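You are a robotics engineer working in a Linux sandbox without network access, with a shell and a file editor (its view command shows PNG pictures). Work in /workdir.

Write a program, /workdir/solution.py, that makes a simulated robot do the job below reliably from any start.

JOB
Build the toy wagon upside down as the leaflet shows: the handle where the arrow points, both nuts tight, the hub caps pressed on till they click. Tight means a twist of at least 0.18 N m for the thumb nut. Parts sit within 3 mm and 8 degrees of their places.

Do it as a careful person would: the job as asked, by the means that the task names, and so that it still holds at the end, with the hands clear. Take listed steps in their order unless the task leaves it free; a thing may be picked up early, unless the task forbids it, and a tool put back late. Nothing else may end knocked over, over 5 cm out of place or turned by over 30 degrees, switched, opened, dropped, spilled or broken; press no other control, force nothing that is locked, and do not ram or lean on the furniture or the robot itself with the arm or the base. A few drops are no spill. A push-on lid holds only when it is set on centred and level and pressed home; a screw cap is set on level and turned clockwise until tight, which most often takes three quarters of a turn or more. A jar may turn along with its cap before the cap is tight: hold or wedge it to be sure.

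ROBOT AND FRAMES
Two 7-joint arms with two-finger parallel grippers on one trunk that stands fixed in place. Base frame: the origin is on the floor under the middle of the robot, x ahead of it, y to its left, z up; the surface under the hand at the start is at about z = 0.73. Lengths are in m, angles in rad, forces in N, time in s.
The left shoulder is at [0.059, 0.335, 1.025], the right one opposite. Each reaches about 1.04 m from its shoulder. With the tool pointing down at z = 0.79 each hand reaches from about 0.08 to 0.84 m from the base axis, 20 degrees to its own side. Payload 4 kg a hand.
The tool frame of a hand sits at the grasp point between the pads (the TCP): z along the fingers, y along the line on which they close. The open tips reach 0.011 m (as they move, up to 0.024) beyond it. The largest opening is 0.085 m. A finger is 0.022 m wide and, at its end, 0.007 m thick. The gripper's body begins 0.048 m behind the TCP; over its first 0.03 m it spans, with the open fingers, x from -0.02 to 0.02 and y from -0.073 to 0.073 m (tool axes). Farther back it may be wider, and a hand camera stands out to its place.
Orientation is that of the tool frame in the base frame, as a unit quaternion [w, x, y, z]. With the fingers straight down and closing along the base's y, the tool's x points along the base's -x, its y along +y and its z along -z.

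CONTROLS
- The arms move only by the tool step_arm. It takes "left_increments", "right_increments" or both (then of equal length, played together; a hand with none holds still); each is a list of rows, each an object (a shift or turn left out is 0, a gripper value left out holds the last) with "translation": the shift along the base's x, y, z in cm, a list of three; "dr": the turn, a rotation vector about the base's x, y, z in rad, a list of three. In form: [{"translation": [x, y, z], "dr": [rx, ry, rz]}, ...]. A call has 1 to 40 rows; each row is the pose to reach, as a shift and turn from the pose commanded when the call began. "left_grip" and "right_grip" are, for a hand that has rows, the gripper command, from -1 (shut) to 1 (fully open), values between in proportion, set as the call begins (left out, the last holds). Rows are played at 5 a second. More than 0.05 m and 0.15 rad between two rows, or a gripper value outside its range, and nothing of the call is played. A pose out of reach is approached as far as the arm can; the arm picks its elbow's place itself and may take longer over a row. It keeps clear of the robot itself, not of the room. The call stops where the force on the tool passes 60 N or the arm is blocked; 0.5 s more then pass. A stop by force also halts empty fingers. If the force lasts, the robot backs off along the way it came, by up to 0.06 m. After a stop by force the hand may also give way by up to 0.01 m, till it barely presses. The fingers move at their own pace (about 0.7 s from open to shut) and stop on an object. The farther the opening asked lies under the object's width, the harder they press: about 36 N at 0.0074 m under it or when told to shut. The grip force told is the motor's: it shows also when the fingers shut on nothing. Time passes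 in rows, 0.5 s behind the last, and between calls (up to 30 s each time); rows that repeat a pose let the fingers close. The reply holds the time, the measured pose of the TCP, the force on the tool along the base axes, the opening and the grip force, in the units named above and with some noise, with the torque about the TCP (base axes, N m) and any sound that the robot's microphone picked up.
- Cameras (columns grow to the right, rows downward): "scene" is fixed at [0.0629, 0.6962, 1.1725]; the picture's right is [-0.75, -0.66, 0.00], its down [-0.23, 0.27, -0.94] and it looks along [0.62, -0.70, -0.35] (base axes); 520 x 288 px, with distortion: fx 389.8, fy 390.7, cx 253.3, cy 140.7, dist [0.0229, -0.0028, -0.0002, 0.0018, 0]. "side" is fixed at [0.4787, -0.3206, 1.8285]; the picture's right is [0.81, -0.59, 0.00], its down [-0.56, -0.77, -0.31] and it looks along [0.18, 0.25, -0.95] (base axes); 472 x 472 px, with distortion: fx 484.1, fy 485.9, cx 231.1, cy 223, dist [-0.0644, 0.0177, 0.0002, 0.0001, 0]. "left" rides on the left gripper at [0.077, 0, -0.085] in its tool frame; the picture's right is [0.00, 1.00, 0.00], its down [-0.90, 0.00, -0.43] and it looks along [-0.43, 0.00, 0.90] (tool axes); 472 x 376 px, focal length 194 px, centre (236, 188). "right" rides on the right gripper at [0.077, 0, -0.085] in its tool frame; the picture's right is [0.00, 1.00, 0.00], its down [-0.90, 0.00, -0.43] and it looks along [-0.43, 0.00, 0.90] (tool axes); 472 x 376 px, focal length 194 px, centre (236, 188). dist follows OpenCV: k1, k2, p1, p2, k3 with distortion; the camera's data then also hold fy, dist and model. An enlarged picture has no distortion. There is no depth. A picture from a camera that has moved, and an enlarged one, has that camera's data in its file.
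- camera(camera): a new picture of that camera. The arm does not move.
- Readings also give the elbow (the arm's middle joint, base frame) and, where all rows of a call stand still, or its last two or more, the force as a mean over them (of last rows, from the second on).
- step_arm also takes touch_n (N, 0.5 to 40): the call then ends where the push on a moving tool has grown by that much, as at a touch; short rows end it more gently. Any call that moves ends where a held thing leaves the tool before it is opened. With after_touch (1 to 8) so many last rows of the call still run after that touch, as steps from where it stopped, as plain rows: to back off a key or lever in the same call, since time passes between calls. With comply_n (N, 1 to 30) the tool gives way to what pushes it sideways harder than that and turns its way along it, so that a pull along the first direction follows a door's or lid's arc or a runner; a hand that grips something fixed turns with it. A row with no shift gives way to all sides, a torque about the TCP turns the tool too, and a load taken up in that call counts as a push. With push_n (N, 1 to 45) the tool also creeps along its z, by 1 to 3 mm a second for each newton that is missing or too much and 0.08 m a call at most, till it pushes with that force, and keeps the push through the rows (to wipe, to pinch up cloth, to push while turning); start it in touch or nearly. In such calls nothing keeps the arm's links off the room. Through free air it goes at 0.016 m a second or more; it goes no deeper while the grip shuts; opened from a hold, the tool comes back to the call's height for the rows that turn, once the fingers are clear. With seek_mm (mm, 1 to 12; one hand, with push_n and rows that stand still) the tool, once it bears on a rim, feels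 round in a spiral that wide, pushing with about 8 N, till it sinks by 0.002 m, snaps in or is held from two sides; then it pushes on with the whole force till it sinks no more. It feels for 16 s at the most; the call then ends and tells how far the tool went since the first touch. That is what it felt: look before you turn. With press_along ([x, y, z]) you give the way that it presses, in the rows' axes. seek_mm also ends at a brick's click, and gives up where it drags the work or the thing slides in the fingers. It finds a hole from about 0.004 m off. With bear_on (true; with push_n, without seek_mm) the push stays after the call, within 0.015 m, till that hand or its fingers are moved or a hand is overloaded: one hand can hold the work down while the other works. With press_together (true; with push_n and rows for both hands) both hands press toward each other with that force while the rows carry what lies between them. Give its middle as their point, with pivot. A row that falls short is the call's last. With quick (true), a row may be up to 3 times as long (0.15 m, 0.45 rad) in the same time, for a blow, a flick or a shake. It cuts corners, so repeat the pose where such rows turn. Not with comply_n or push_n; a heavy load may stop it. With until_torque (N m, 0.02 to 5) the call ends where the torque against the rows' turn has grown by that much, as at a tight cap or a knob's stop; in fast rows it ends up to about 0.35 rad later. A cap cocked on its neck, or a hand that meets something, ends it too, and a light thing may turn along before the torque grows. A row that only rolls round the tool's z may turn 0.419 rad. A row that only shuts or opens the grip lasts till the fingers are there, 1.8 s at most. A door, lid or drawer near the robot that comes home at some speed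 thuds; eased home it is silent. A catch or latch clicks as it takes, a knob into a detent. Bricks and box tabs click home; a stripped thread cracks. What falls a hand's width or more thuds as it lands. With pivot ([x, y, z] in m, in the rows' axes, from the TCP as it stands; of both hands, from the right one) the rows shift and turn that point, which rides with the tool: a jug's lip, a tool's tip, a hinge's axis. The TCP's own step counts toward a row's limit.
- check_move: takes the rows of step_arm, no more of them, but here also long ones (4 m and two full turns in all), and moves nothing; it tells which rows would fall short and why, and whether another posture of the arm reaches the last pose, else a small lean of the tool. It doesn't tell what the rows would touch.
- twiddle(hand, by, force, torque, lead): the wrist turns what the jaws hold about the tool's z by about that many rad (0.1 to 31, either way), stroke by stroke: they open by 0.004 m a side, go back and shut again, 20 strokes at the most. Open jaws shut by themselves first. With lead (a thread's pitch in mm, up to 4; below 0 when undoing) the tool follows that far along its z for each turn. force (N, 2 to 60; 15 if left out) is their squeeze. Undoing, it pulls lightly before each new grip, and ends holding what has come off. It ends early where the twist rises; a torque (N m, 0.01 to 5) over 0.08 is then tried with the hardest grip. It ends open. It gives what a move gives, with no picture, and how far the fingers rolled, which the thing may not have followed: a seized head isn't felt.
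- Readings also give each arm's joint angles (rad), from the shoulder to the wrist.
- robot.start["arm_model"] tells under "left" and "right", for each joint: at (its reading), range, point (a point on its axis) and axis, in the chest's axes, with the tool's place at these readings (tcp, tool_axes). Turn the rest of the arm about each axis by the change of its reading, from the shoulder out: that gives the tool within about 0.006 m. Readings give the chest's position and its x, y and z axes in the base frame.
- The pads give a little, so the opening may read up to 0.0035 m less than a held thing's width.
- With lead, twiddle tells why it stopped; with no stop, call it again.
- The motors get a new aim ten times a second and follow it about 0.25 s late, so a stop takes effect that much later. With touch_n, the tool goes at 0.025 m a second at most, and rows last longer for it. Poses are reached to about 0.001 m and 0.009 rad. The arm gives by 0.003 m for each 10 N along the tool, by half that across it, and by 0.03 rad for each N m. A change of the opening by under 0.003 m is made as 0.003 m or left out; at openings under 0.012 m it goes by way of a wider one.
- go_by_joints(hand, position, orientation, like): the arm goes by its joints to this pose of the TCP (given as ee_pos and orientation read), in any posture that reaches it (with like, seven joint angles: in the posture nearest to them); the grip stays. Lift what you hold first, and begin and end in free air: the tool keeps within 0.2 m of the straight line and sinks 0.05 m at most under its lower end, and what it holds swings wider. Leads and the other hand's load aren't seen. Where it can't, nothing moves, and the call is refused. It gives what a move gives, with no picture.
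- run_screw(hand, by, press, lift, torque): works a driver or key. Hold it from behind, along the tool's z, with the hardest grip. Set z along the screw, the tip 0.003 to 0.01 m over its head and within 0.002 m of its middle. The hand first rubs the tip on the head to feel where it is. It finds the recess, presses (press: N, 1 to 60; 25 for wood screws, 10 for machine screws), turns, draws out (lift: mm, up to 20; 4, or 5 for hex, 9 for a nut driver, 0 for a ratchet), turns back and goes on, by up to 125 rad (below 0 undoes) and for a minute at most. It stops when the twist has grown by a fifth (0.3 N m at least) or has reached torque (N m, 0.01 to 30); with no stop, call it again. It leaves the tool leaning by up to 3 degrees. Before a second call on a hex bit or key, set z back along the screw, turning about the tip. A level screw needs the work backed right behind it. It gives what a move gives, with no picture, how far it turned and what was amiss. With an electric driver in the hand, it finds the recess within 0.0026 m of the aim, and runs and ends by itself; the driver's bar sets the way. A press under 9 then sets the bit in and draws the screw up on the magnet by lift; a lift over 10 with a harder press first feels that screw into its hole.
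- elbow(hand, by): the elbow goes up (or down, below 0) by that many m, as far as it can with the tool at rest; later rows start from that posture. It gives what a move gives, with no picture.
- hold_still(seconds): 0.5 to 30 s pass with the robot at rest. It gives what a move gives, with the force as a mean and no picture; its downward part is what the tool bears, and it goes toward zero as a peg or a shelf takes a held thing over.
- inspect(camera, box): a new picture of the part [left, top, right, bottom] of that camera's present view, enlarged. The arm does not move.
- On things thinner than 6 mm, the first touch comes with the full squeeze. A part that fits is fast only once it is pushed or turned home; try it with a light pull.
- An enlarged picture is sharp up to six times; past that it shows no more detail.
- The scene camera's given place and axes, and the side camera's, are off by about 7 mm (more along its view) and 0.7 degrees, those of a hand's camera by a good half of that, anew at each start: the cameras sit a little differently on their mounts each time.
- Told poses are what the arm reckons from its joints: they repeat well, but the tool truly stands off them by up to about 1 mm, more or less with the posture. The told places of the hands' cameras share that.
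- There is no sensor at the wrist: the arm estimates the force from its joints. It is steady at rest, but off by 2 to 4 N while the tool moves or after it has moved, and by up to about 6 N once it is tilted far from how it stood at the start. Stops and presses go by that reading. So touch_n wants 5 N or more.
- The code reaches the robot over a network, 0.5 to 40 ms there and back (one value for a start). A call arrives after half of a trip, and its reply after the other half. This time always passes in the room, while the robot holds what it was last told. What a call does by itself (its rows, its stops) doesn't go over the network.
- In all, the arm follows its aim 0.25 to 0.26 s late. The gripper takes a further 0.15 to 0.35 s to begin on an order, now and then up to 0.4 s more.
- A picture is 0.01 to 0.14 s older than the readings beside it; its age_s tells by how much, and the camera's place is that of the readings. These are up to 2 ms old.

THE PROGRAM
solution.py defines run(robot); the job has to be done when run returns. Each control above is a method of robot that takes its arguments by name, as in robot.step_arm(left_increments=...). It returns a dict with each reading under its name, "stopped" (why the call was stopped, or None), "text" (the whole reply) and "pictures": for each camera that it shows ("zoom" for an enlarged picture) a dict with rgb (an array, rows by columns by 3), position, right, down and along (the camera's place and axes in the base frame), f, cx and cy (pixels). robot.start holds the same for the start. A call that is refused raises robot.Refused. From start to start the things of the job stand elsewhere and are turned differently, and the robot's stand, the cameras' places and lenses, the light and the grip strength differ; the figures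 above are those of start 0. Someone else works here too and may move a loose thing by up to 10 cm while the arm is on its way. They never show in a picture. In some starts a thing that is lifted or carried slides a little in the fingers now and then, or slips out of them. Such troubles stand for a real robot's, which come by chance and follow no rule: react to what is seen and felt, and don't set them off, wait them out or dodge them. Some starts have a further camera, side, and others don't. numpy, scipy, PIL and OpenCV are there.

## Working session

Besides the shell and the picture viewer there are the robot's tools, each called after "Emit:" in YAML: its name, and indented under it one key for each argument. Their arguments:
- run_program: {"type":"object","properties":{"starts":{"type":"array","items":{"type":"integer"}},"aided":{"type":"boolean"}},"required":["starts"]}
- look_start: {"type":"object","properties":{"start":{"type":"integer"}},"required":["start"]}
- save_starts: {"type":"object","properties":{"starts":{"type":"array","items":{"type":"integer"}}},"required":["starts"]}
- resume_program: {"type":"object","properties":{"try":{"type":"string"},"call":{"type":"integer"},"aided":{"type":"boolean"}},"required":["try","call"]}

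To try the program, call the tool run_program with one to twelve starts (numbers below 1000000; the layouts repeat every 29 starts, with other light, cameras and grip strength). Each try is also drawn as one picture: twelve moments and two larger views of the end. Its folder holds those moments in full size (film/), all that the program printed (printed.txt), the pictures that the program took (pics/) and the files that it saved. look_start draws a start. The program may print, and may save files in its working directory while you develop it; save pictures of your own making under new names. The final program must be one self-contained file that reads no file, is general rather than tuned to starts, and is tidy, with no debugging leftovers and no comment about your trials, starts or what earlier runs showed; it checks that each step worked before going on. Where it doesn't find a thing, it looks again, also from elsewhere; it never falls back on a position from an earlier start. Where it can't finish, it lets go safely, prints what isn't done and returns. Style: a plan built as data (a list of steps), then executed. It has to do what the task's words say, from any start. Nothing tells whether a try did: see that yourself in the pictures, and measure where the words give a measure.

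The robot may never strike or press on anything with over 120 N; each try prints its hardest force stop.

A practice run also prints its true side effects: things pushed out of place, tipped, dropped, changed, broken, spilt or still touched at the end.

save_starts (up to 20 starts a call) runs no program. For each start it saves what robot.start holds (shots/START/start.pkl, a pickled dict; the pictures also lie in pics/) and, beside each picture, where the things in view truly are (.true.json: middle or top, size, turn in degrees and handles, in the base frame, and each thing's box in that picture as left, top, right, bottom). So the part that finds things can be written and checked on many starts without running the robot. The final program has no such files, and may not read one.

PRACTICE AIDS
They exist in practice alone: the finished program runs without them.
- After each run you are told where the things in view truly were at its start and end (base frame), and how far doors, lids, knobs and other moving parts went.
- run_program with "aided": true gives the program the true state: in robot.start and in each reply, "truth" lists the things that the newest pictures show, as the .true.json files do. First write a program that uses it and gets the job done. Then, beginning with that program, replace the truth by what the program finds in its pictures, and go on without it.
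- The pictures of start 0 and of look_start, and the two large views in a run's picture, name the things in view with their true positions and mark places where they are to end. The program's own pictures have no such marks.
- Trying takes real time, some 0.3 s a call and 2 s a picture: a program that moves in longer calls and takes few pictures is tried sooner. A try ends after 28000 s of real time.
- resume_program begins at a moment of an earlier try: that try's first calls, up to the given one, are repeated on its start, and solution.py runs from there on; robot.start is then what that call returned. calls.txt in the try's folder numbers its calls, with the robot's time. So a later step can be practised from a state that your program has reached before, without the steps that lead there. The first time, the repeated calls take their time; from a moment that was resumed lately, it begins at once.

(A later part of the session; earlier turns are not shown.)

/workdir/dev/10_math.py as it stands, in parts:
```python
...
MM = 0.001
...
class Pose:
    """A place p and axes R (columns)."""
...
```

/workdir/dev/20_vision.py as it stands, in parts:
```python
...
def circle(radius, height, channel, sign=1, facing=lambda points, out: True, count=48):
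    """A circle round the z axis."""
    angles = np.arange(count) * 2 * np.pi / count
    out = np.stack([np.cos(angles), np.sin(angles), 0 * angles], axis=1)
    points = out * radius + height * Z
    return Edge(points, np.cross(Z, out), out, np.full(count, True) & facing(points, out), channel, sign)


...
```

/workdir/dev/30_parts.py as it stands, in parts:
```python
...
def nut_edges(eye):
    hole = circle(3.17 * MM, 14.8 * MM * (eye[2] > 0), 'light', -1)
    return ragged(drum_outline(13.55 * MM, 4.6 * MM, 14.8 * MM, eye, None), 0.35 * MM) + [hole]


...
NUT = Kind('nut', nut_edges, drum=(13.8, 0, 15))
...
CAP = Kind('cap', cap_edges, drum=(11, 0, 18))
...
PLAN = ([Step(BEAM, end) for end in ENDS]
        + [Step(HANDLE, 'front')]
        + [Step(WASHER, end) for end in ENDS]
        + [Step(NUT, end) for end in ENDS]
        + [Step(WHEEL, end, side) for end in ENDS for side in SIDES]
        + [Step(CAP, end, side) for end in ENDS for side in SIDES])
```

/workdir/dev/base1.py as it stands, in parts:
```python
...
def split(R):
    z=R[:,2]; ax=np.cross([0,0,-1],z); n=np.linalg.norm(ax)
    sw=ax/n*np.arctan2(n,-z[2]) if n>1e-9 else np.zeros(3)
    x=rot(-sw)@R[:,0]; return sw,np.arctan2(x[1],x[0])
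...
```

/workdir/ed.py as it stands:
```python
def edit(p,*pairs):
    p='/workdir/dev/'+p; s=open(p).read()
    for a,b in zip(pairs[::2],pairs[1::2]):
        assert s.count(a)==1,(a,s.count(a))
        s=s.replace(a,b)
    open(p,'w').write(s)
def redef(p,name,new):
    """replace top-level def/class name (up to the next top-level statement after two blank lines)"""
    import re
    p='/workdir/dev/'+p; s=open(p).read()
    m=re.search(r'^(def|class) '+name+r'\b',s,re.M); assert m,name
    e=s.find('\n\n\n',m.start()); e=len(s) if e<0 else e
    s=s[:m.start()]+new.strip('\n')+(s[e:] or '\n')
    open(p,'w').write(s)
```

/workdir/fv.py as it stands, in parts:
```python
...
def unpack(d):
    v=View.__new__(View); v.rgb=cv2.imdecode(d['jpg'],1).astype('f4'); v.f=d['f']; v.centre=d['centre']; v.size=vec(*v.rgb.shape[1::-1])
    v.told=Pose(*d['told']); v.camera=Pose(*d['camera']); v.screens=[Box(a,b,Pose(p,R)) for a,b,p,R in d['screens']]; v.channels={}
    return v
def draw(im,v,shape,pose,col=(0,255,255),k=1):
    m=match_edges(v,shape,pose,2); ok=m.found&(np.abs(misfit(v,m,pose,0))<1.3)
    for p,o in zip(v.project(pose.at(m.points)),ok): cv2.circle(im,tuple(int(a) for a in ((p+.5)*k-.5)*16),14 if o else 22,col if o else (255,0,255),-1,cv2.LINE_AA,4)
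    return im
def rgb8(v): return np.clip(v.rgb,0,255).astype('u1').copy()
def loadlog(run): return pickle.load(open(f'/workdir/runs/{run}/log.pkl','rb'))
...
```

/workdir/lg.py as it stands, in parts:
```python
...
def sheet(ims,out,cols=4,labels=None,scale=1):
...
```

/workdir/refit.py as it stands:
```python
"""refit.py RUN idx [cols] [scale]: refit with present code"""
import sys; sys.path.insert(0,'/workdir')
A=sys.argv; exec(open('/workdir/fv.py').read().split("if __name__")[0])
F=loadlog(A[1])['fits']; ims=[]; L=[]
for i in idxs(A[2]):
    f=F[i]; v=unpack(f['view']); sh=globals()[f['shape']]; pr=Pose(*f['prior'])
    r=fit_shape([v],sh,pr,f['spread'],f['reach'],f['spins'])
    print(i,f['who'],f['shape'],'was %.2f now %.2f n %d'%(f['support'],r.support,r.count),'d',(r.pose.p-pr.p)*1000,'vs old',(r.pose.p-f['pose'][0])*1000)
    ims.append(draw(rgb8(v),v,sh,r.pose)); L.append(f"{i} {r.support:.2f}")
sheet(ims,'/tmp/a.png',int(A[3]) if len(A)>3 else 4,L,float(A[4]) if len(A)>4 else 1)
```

View /tmp/a.png

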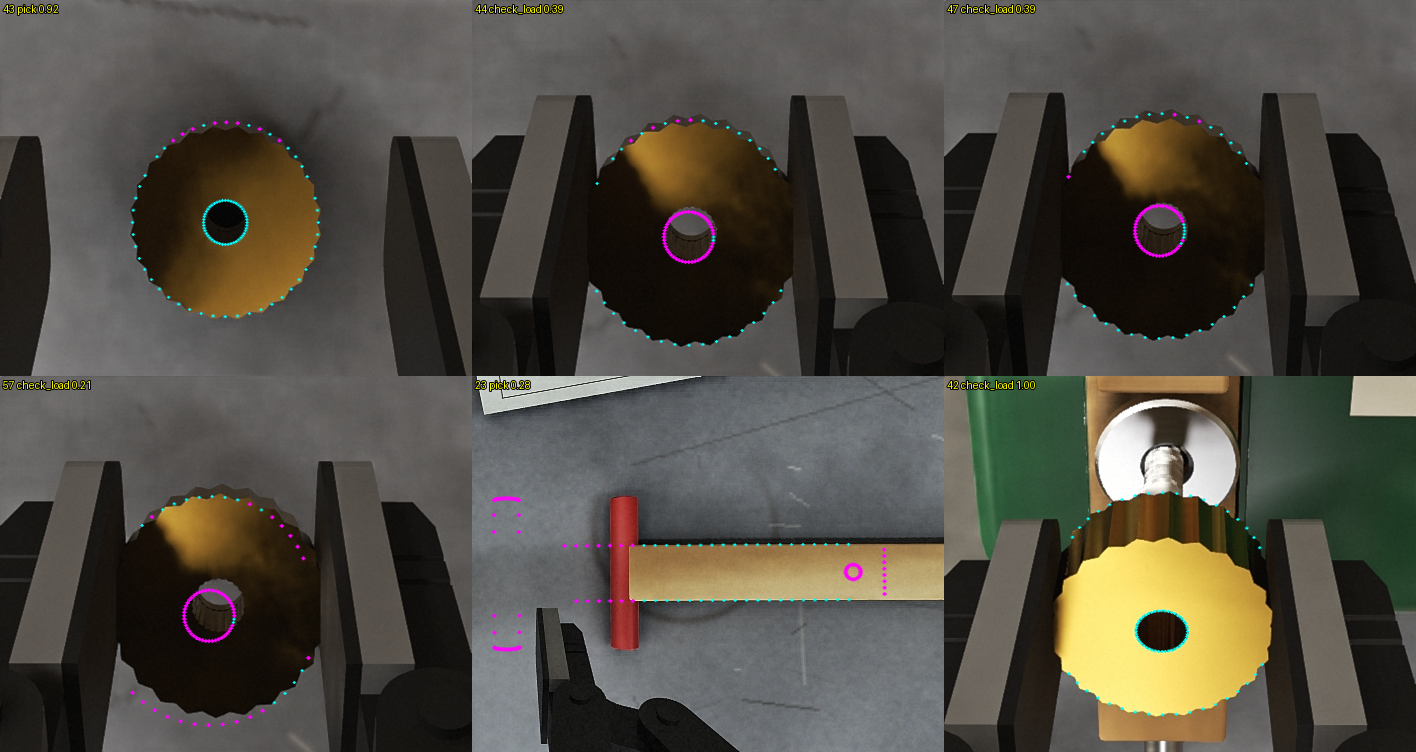

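```bash
cd /workdir && python3 - <<'E'
from ed import *
edit('30_parts.py', "hole = circle(3.17 * MM, 14.8 * MM * (eye[2] > 0), 'light', -1)", "hole = circle(3.17 * MM, 14.8 * MM * (eye[2] > 0), None, count=32)")
E
python3 refit.py 022_start34 41,43,44,47,50,53,57 4 1; cat lg.py | head -20; cat > /tmp/s1.py <<'E'
exec(open('/workdir/fv.py').read().split("if __name__")[0])
ims=[];L=[]
for run,k in (('022_start37',0),('022_start43',16),('022_start47',-4)):
    S=loadlog(run)['surveys']; print(run,len(S))
    for s in (S[k],S[k+1]): ims.append(rgb8(unpack(s['view']))); L.append(run+s['arm'])
print(ims[0].shape)
sheet(ims,'/tmp/a.png',2,L,1.5)
E
python3 /tmp/s1.py
```

```text
41 check_load nut_edges was 1.00 now 1.00 n 68 d [-0.13  0.34  0.49] vs old [0.   0.04 0.05]
43 pick nut_edges was 0.92 now 0.90 n 80 d [ 0.92 -0.51  0.01] vs old [-0.    0.    0.04]
44 check_load nut_edges was 0.39 now 0.81 n 64 d [0.27 0.06 1.21] vs old [0.75 0.35 1.89]
47 check_load nut_edges was 0.39 now 0.94 n 65 d [0.33 0.05 1.  ] vs old [0.69 0.17 1.69]
50 check_load nut_edges was 0.31 now 0.97 n 64 d [ 0.69 -0.01  0.84] vs old [0.75 0.3  2.01]
53 check_load nut_edges was 0.36 now 0.91 n 66 d [-0.12  0.05  1.05] vs old [0.89 0.31 1.97]
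57 check_load nut_edges was 0.21 now 0.94 n 64 d [0.57 0.43 1.35] vs old [1.97 0.1  1.2 ]
import pickle,sys,numpy as np
from PIL import Image,ImageDraw
def sheet(ims,out,cols=4,labels=None,scale=1):
    ims=[Image.fromarray(np.asarray(i).astype(np.uint8)) for i in ims]
    if scale!=1: ims=[i.resize((int(i.width*scale),int(i.height*scale)),Image.LANCZOS) for i in ims]
    w=max(i.width for i in ims);h=max(i.height for i in ims)
    M=Image.new('RGB',(w*min(cols,len(ims)),h*((len(ims)+cols-1)//cols)))
    for k,i in enumerate(ims):
        if labels: ImageDraw.Draw(i).text((3,3),str(labels[k]),fill=(255,255,0),stroke_width=1,stroke_fill=(0,0,0))
        M.paste(i,(w*(k%cols),h*(k//cols)))
    M.save(out)
if __name__=='__main__':
    L=pickle.load(open(sys.argv[1]+'/log.pkl','rb')); idx=[int(a) for a in sys.argv[2].split(',')] if len(sys.argv)>2 else None
    if idx is None: print([(i,e['tag']) for i,e in enumerate(L)])
    else: sheet([L[i]['pic']['rgb'] for i in idx],'/tmp/a.png',int(sys.argv[3]) if len(sys.argv)>3 else 4,[f"{i} {L[i]['tag']}" for i in idx],float(sys.argv[4]) if len(sys.argv)>4 else 1)
022_start37 44
022_start43 48
022_start47 48
(376, 472, 3)
```

View /tmp/a.png

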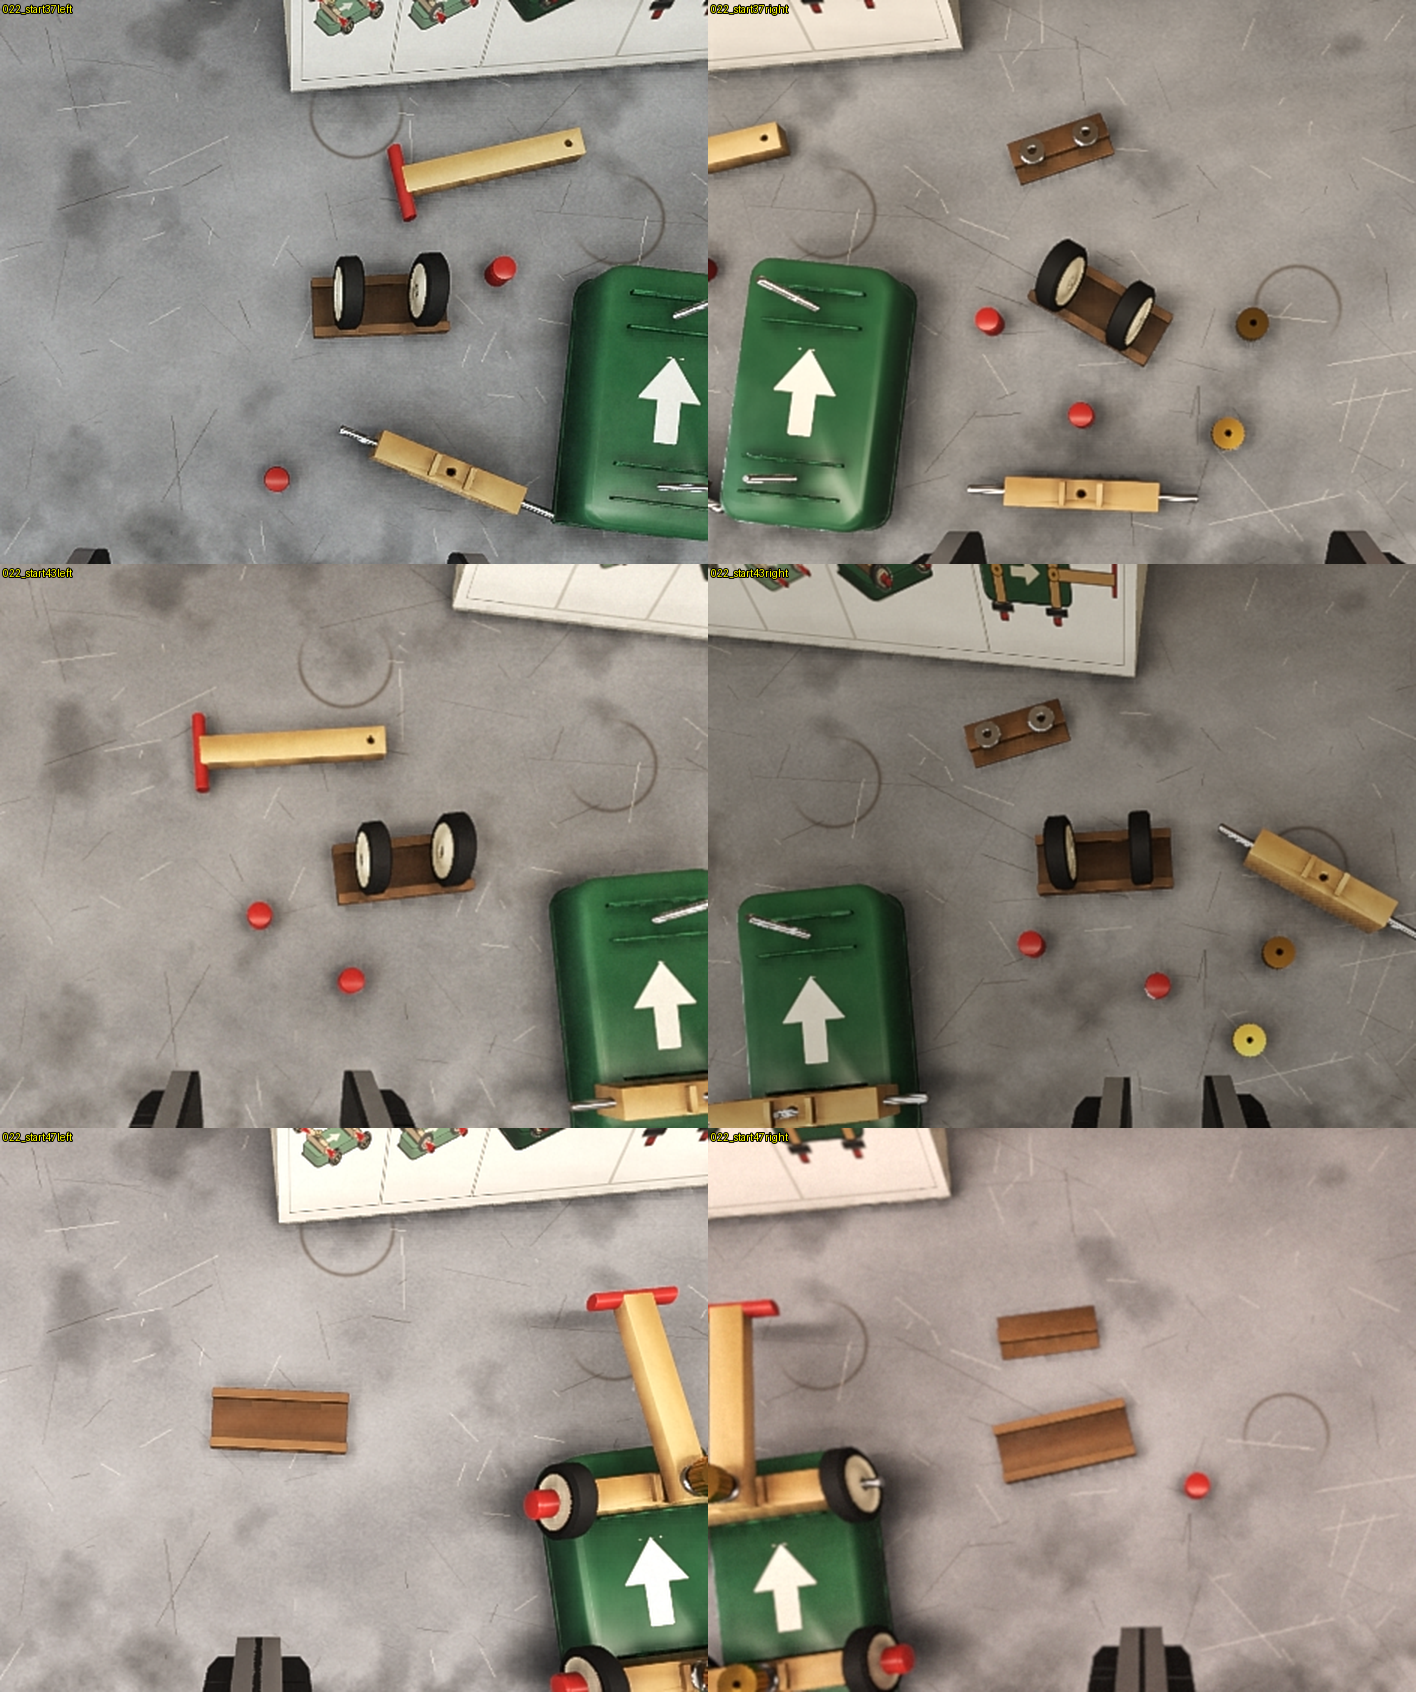

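```bash
cd /workdir && sed -n '/#321 /,/#330 /p' runs/022_start34/out.txt | cut -c1-210; python3 - <<'E'
import re,glob
for r in sorted(glob.glob('runs/022_*')):
    L=[l for l in open(r+'/out.txt') if 'check_load' in l and 'fit' in l[:8]]
    out=[]
    for a,b in zip(L[::2],L[1::2]):
        g=lambda l:(l.split()[2][:-6],float(l.split()[4]),[float(x) for x in re.search(r" d \[(.*?)\]",l)[1].split()],[float(x) for x in re.search(r"dr \[(.*?)\]",l)[1].split()])
        A,B=g(a),g(b); c=B if B[1]>A[1]+.1 else A
        if A[0]!='nut' and (A[1]<.8 or max(map(abs,c[2]))>1.5): out.append((a.split()[0],A,B[1:]))
    print(r,len(L)//2); [print('   ',o) for o in out]
E
grep -h 'tilted \[(' runs/022_*/out.txt | sed 's/.*tilted//' | sort | uniq -c | cut -c1-200 | head; grep -h -A3 'TROUBLE' runs/00[6-9]*/out.txt | cut -c1-250 | head -20
```

```text
  #321 447s travel 10 r [ 790.8 -342.2  802.5] F [-0.4 -0.2  0.4]  sw 0.6 q 0.4 0.6 0.4 w 38.7/0    
  fit55 pick nut_edges sup 0.94 n 96 at [ 792.1 -341.4  730.1] d [ 0.1 -0.4  0.1] dr [-0.  0. -0.]
  #323 450s pick 13 r [ 790.5 -341.7  763.1] F [ 0.5 -0.9  0. ]  sw 0.6 q 0.5 0.5 0.4 w 38.7/0    
  #324 451s pick 3 r [ 790.4 -342.8  758.3] F [ 0.2 -0.9  0.6]  sw 0.6 q 0.5 0.5 0.4 w 38.7/0    
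  #325 453s pick 6 r [ 790.6 -342.5  758.8] F [ 0.1 -0.1 -0.1]  sw 0.6 q 0.5 0.5 0.4 w 26.9/37 {'right_grip': np.float64(-1.0)}   
  #326 454s pick 4 r [ 790.3 -342.8  778.6] F [ 1.   0.2 -2.2]  sw 0.6 q 0.4 0.6 0.4 w 0.0/30  row 4 (right hand): the held thing left the tool; the commanded pose is now the measured one  
TROUBLE pick the nut slipped out of the fingers
recover  [#326 cpu 24 real 409]
  #327 455s recover 3 r [ 790.  -343.   823.8] F [ 0.3 -0.2 -2.2]  sw 0.6 q 0.4 0.6 0.4 w 0.0/30    
  #328 458s travel 10 r [ 549.9 -300.  1040.2] F [-1.3  0.  -1.3]  sw 0.1 q 0.2 0.7 -0.3 w 0.0/30    
survey  [#328 cpu 24 real 411]
  bias [[-0.1, -0.7, -0.0], [-0.6, -1.9, -0.0]] tilted []
  truth on wagon [('beam', [-70.3, -0.1, 40.0]), ('washer', [70.4, -1.9, 82.0]), ('beam', [70.4, -1.9, 40.0]), ('washer', [-70.3, -0.1, 70.0]), ('handle', [69.0, -1.7, 51.0]), ('nut', [-70.3, -0.1, 80.0])] bed 
  exam18 front nut on=False sup 0.31 n 224 off [-0.5  0.1 -1. ] [ 0.  -0.1  0. ]
fit_part front nut [#332 cpu 25 real 413]
pick right nut [ 793. -341.  730.] [0.52, 0.5, -0.0] -> [ 740. -350.  730.] [0.7, 0.5, -0.0] score 1.88 [#332 cpu 25 real 413]
  #333 461s pick 6 r [ 550.4 -299.9 1040. ] F [-1.4  0.  -1.3]  sw 0.1 q 0.2 0.7 -0.3 w 40.0/0 {'right_grip': np.float64(-0.07)}   
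  #334 464s travel 10 r [ 791.8 -342.2  801.8] F [-1.1  0.8 -0.9]  sw 0.6 q 0.4 0.6 0.4 w 40.0/0    
  fit56 pick nut_edges sup 0.89 n 96 at [ 793.6 -341.7  730. ] d [ 0.6 -0.7 -0. ] dr [-0.  0. -0.]
  #336 466s pick 12 r [ 791.4 -342.2  762.9] F [-0.2  1.   1.8]  sw 0.6 q 0.4 0.5 0.4 w 40.0/0    
  #337 468s pick 3 r [ 792.3 -342.   758.3] F [1.8 1.4 0.2]  sw 0.6 q 0.4 0.5 0.4 w 40.0/0    
  #338 470s pick 6 r [ 792.5 -342.3  758.3] F [ 1.3  0.9 -0.8]  sw 0.6 q 0.4 0.5 0.4 w 26.4/37 {'right_grip': np.float64(-1.0)}   
  #339 471s pick 4 r [ 792.3 -342.6  778.5] F [-0.4  1.1 -2.9]  sw 0.6 q 0.4 0.6 0.4 w 26.4/37    
set_down  [#339 cpu 25 real 422]
  #340 473s travel 3 r [ 738.8 -351.   783. ] F [-0.5 -0.2 -0.4]  sw 0.7 q 0.5 0.6 0.6 w 26.4/37    
  fit57 check_load nut_edges sup 0.21 n 80 at [ 738.4 -349.9  754.8] d [-1.4  0.3  0.1] dr [-0.1 -0.1 -0. ]
  fit58 check_load nut_edges sup 0.09 n 79 at [ 738.1 -348.5  755.8] d [-1.7  1.7  1.2] dr [-8.3  7.6 -0. ]
TROUBLE set_down the nut sits askew in the fingers
recover  [#341 cpu 25 real 424]
  #342 474s travel 3 r [ 793.3 -341.7  784.2] F [-1.6  0.2 -1.7]  sw 0.6 q 0.4 0.6 0.4 w 26.4/37    
  #343 476s recover 8 r [ 792.4 -342.9  758.4] F [-1.2  0.6  2.6]  sw 0.6 q 0.5 0.5 0.4 w 26.4/37    
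  #344 478s recover 6 r [ 792.2 -342.9  757.9] F [-1.   0.5  0.6]  sw 0.6 q 0.5 0.5 0.4 w 38.7/0 {'right_grip': np.float64(-0.1)}   
  #345 479s recover 3 r [ 792.2 -342.7  802.4] F [-0.9  0.2  0.4]  sw 0.6 q 0.4 0.6 0.4 w 38.7/0    
  #346 482s travel 10 r [ 549.5 -299.7 1039.9] F [-1.4 -1.  -0.2]  sw 0.1 q 0.2 0.7 -0.3 w 38.7/0    
survey  [#346 cpu 25 real 430]
  bias [[-0.1, -0.8, -0.0], [-0.2, -1.9, -0.0]] tilted []
  truth on wagon [('beam', [-70.3, -0.1, 40.0]), ('washer', [70.4, -1.9, 82.0]), ('beam', [70.4, -1.9, 40.0]), ('washer', [-70.3, -0.1, 70.0]), ('handle', [69.0, -1.7, 51.0]), ('nut', [-70.3, -0.1, 80.0])] bed 
Traceback (most recent call last):
  File "solution.py", line 1541, in run
    try: (globals().get('experiment') or _run)(Spy(robot))
         ~~~~~~~~~~~~~~~~~~~~~~~~~~~~~~~~~~~~~^^^^^^^^^^^^
  File "solution.py", line 1411, in run
    accomplish(cell, step)
    ~~~~~~~~~~^^^^^^^^^^^^
  File "solution.py", line 1399, in accomplish
    raise Trouble(f'{step}: {reason}')
<run_path>.Trouble: front nut: the nut sits askew in the fingers

END 02:43:35 02:50:46 calls 348 cpu 26 real 431
runs/022_start31 14
runs/022_start33 13
    ('fit18', ('beam', 0.79, [0.0, -0.2, 0.1], [0.0, 0.0, 0.1]), (0.92, [-0.0, -0.7, 0.9], [-1.7, 0.2, 0.2]))
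runs/022_start34 12
runs/022_start37 17
    ('fit13', ('beam', 0.85, [0.1, 0.9, -2.5], [0.1, 0.0, -0.0]), (0.82, [0.1, 1.0, -2.4], [1.0, 0.1, -0.1]))
    ('fit30', ('handle', 0.82, [-0.9, 0.2, -3.6], [0.1, 0.6, -0.1]), (0.93, [-0.5, 0.3, 2.7], [0.3, 3.4, -0.1]))
    ('fit34', ('washer', 0.82, [-0.3, 0.6, -1.6], [-0.0, -0.0, 0.0]), (0.91, [-0.1, 0.7, -4.6], [-0.8, -0.1, -0.0]))
runs/022_start40 14
    ('fit25', ('handle', 1.0, [0.2, -0.0, 1.6], [0.0, -0.0, -0.3]), (1.0, [0.3, -0.1, 2.0], [0.1, 0.2, -0.3]))
    ('fit37', ('washer', 0.71, [-0.9, -0.1, 0.3], [-0.0, 0.0, -0.0]), (0.75, [-2.9, -0.1, -4.1], [0.3, 22.5, -0.0]))
runs/022_start43 17
    ('fit21', ('beam', 0.98, [0.1, 0.2, -2.1], [0.1, 0.0, 0.2]), (0.95, [0.1, 0.1, -2.7], [-0.4, 0.1, 0.3]))
    ('fit32', ('handle', 0.37, [2.9, 0.4, -3.3], [-0.0, 0.2, 0.0]), (0.92, [-0.5, 0.2, 3.3], [-0.6, 5.9, -0.0]))
    ('fit36', ('washer', 0.79, [-0.5, 0.1, -1.0], [-0.0, -0.0, -0.0]), (1.0, [-0.1, 0.5, -4.7], [0.4, 0.1, -0.0]))
    ('fit40', ('washer', 0.8, [-0.4, 0.4, -1.1], [-0.0, -0.0, -0.0]), (0.93, [-0.0, 0.5, -4.9], [-0.0, 0.0, -0.0]))
runs/022_start47 17
    ('fit21', ('beam', 0.78, [0.2, -0.4, 0.1], [-0.0, 0.0, 0.0]), (0.85, [0.3, -1.5, 3.2], [-4.2, -0.2, 0.0]))
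    ('fit68', ('cap', 0.78, [-0.1, 0.4, -0.3], [-0.0, -0.0, 0.0]), (0.88, [-0.0, 0.1, -0.2], [-1.2, -0.1, 0.4]))
    ('fit80', ('cap', 0.73, [-0.1, -0.3, 0.2], [0.0, 0.0, 0.0]), (1.0, [-0.2, 0.2, 0.2], [0.0, 0.0, 0.0]))
runs/022_start48 13
    ('fit24', ('handle', 0.97, [-0.0, 0.6, -1.8], [0.3, -0.2, -0.0]), (0.99, [-0.2, 0.4, -2.2], [0.8, -0.2, -0.0]))
TROUBLE calibrate the right camera got too few views of the arrow
Traceback (most recent call last):
  File "solution.py", line 1261, in run
    try: (globals().get('experiment') or _run)(Spy(robot))
--
TROUBLE pick the beam is not where it was seen
Traceback (most recent call last):
  File "solution.py", line 1257, in run
    try: (globals().get('experiment') or _run)(Spy(robot))
--
TROUBLE line_up the left arm was stopped: stopped in row 6 (left hand): the held thing left the tool; the commanded pose is now the measured one
Traceback (most recent call last):
  File "solution.py", line 1274, in run
    try: (globals().get('experiment') or _run)(Spy(robot))
```

```bash
cd /workdir && cat > /tmp/s2.py <<'E'
exec(open('/workdir/fv.py').read().split("if __name__")[0])
ims=[];L=[]
log=loadlog('022_start43')
F=log['fits']
for sh,who,k in (('cap_edges','pick',0),('cap_edges','check_load',0),('cap_edges','check_load',4),('beam_edges','pick',1),('beam_edges','line_up',0),('nut_edges','pick',0)):
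    f=[f for f in F if f['shape']==sh and f['who']==who][k]; v=unpack(f['view']); ims.append(draw(rgb8(v),v,globals()[sh],Pose(*f['pose']))); L.append(sh+who)
for e in [e for e in log['exams'] if e['on'] and PLAN[e['step']].kind in (CAP,NUT)][1:4]:
    v=unpack(e['views'][0]); ims.append(draw(rgb8(v),v,PLAN[e['step']].kind.edges,Pose(*e['pose']))); L.append('exam')
sheet(ims,'/tmp/a.png',3,L,1)
E
python3 /tmp/s2.py
```

```text
(no output)
```

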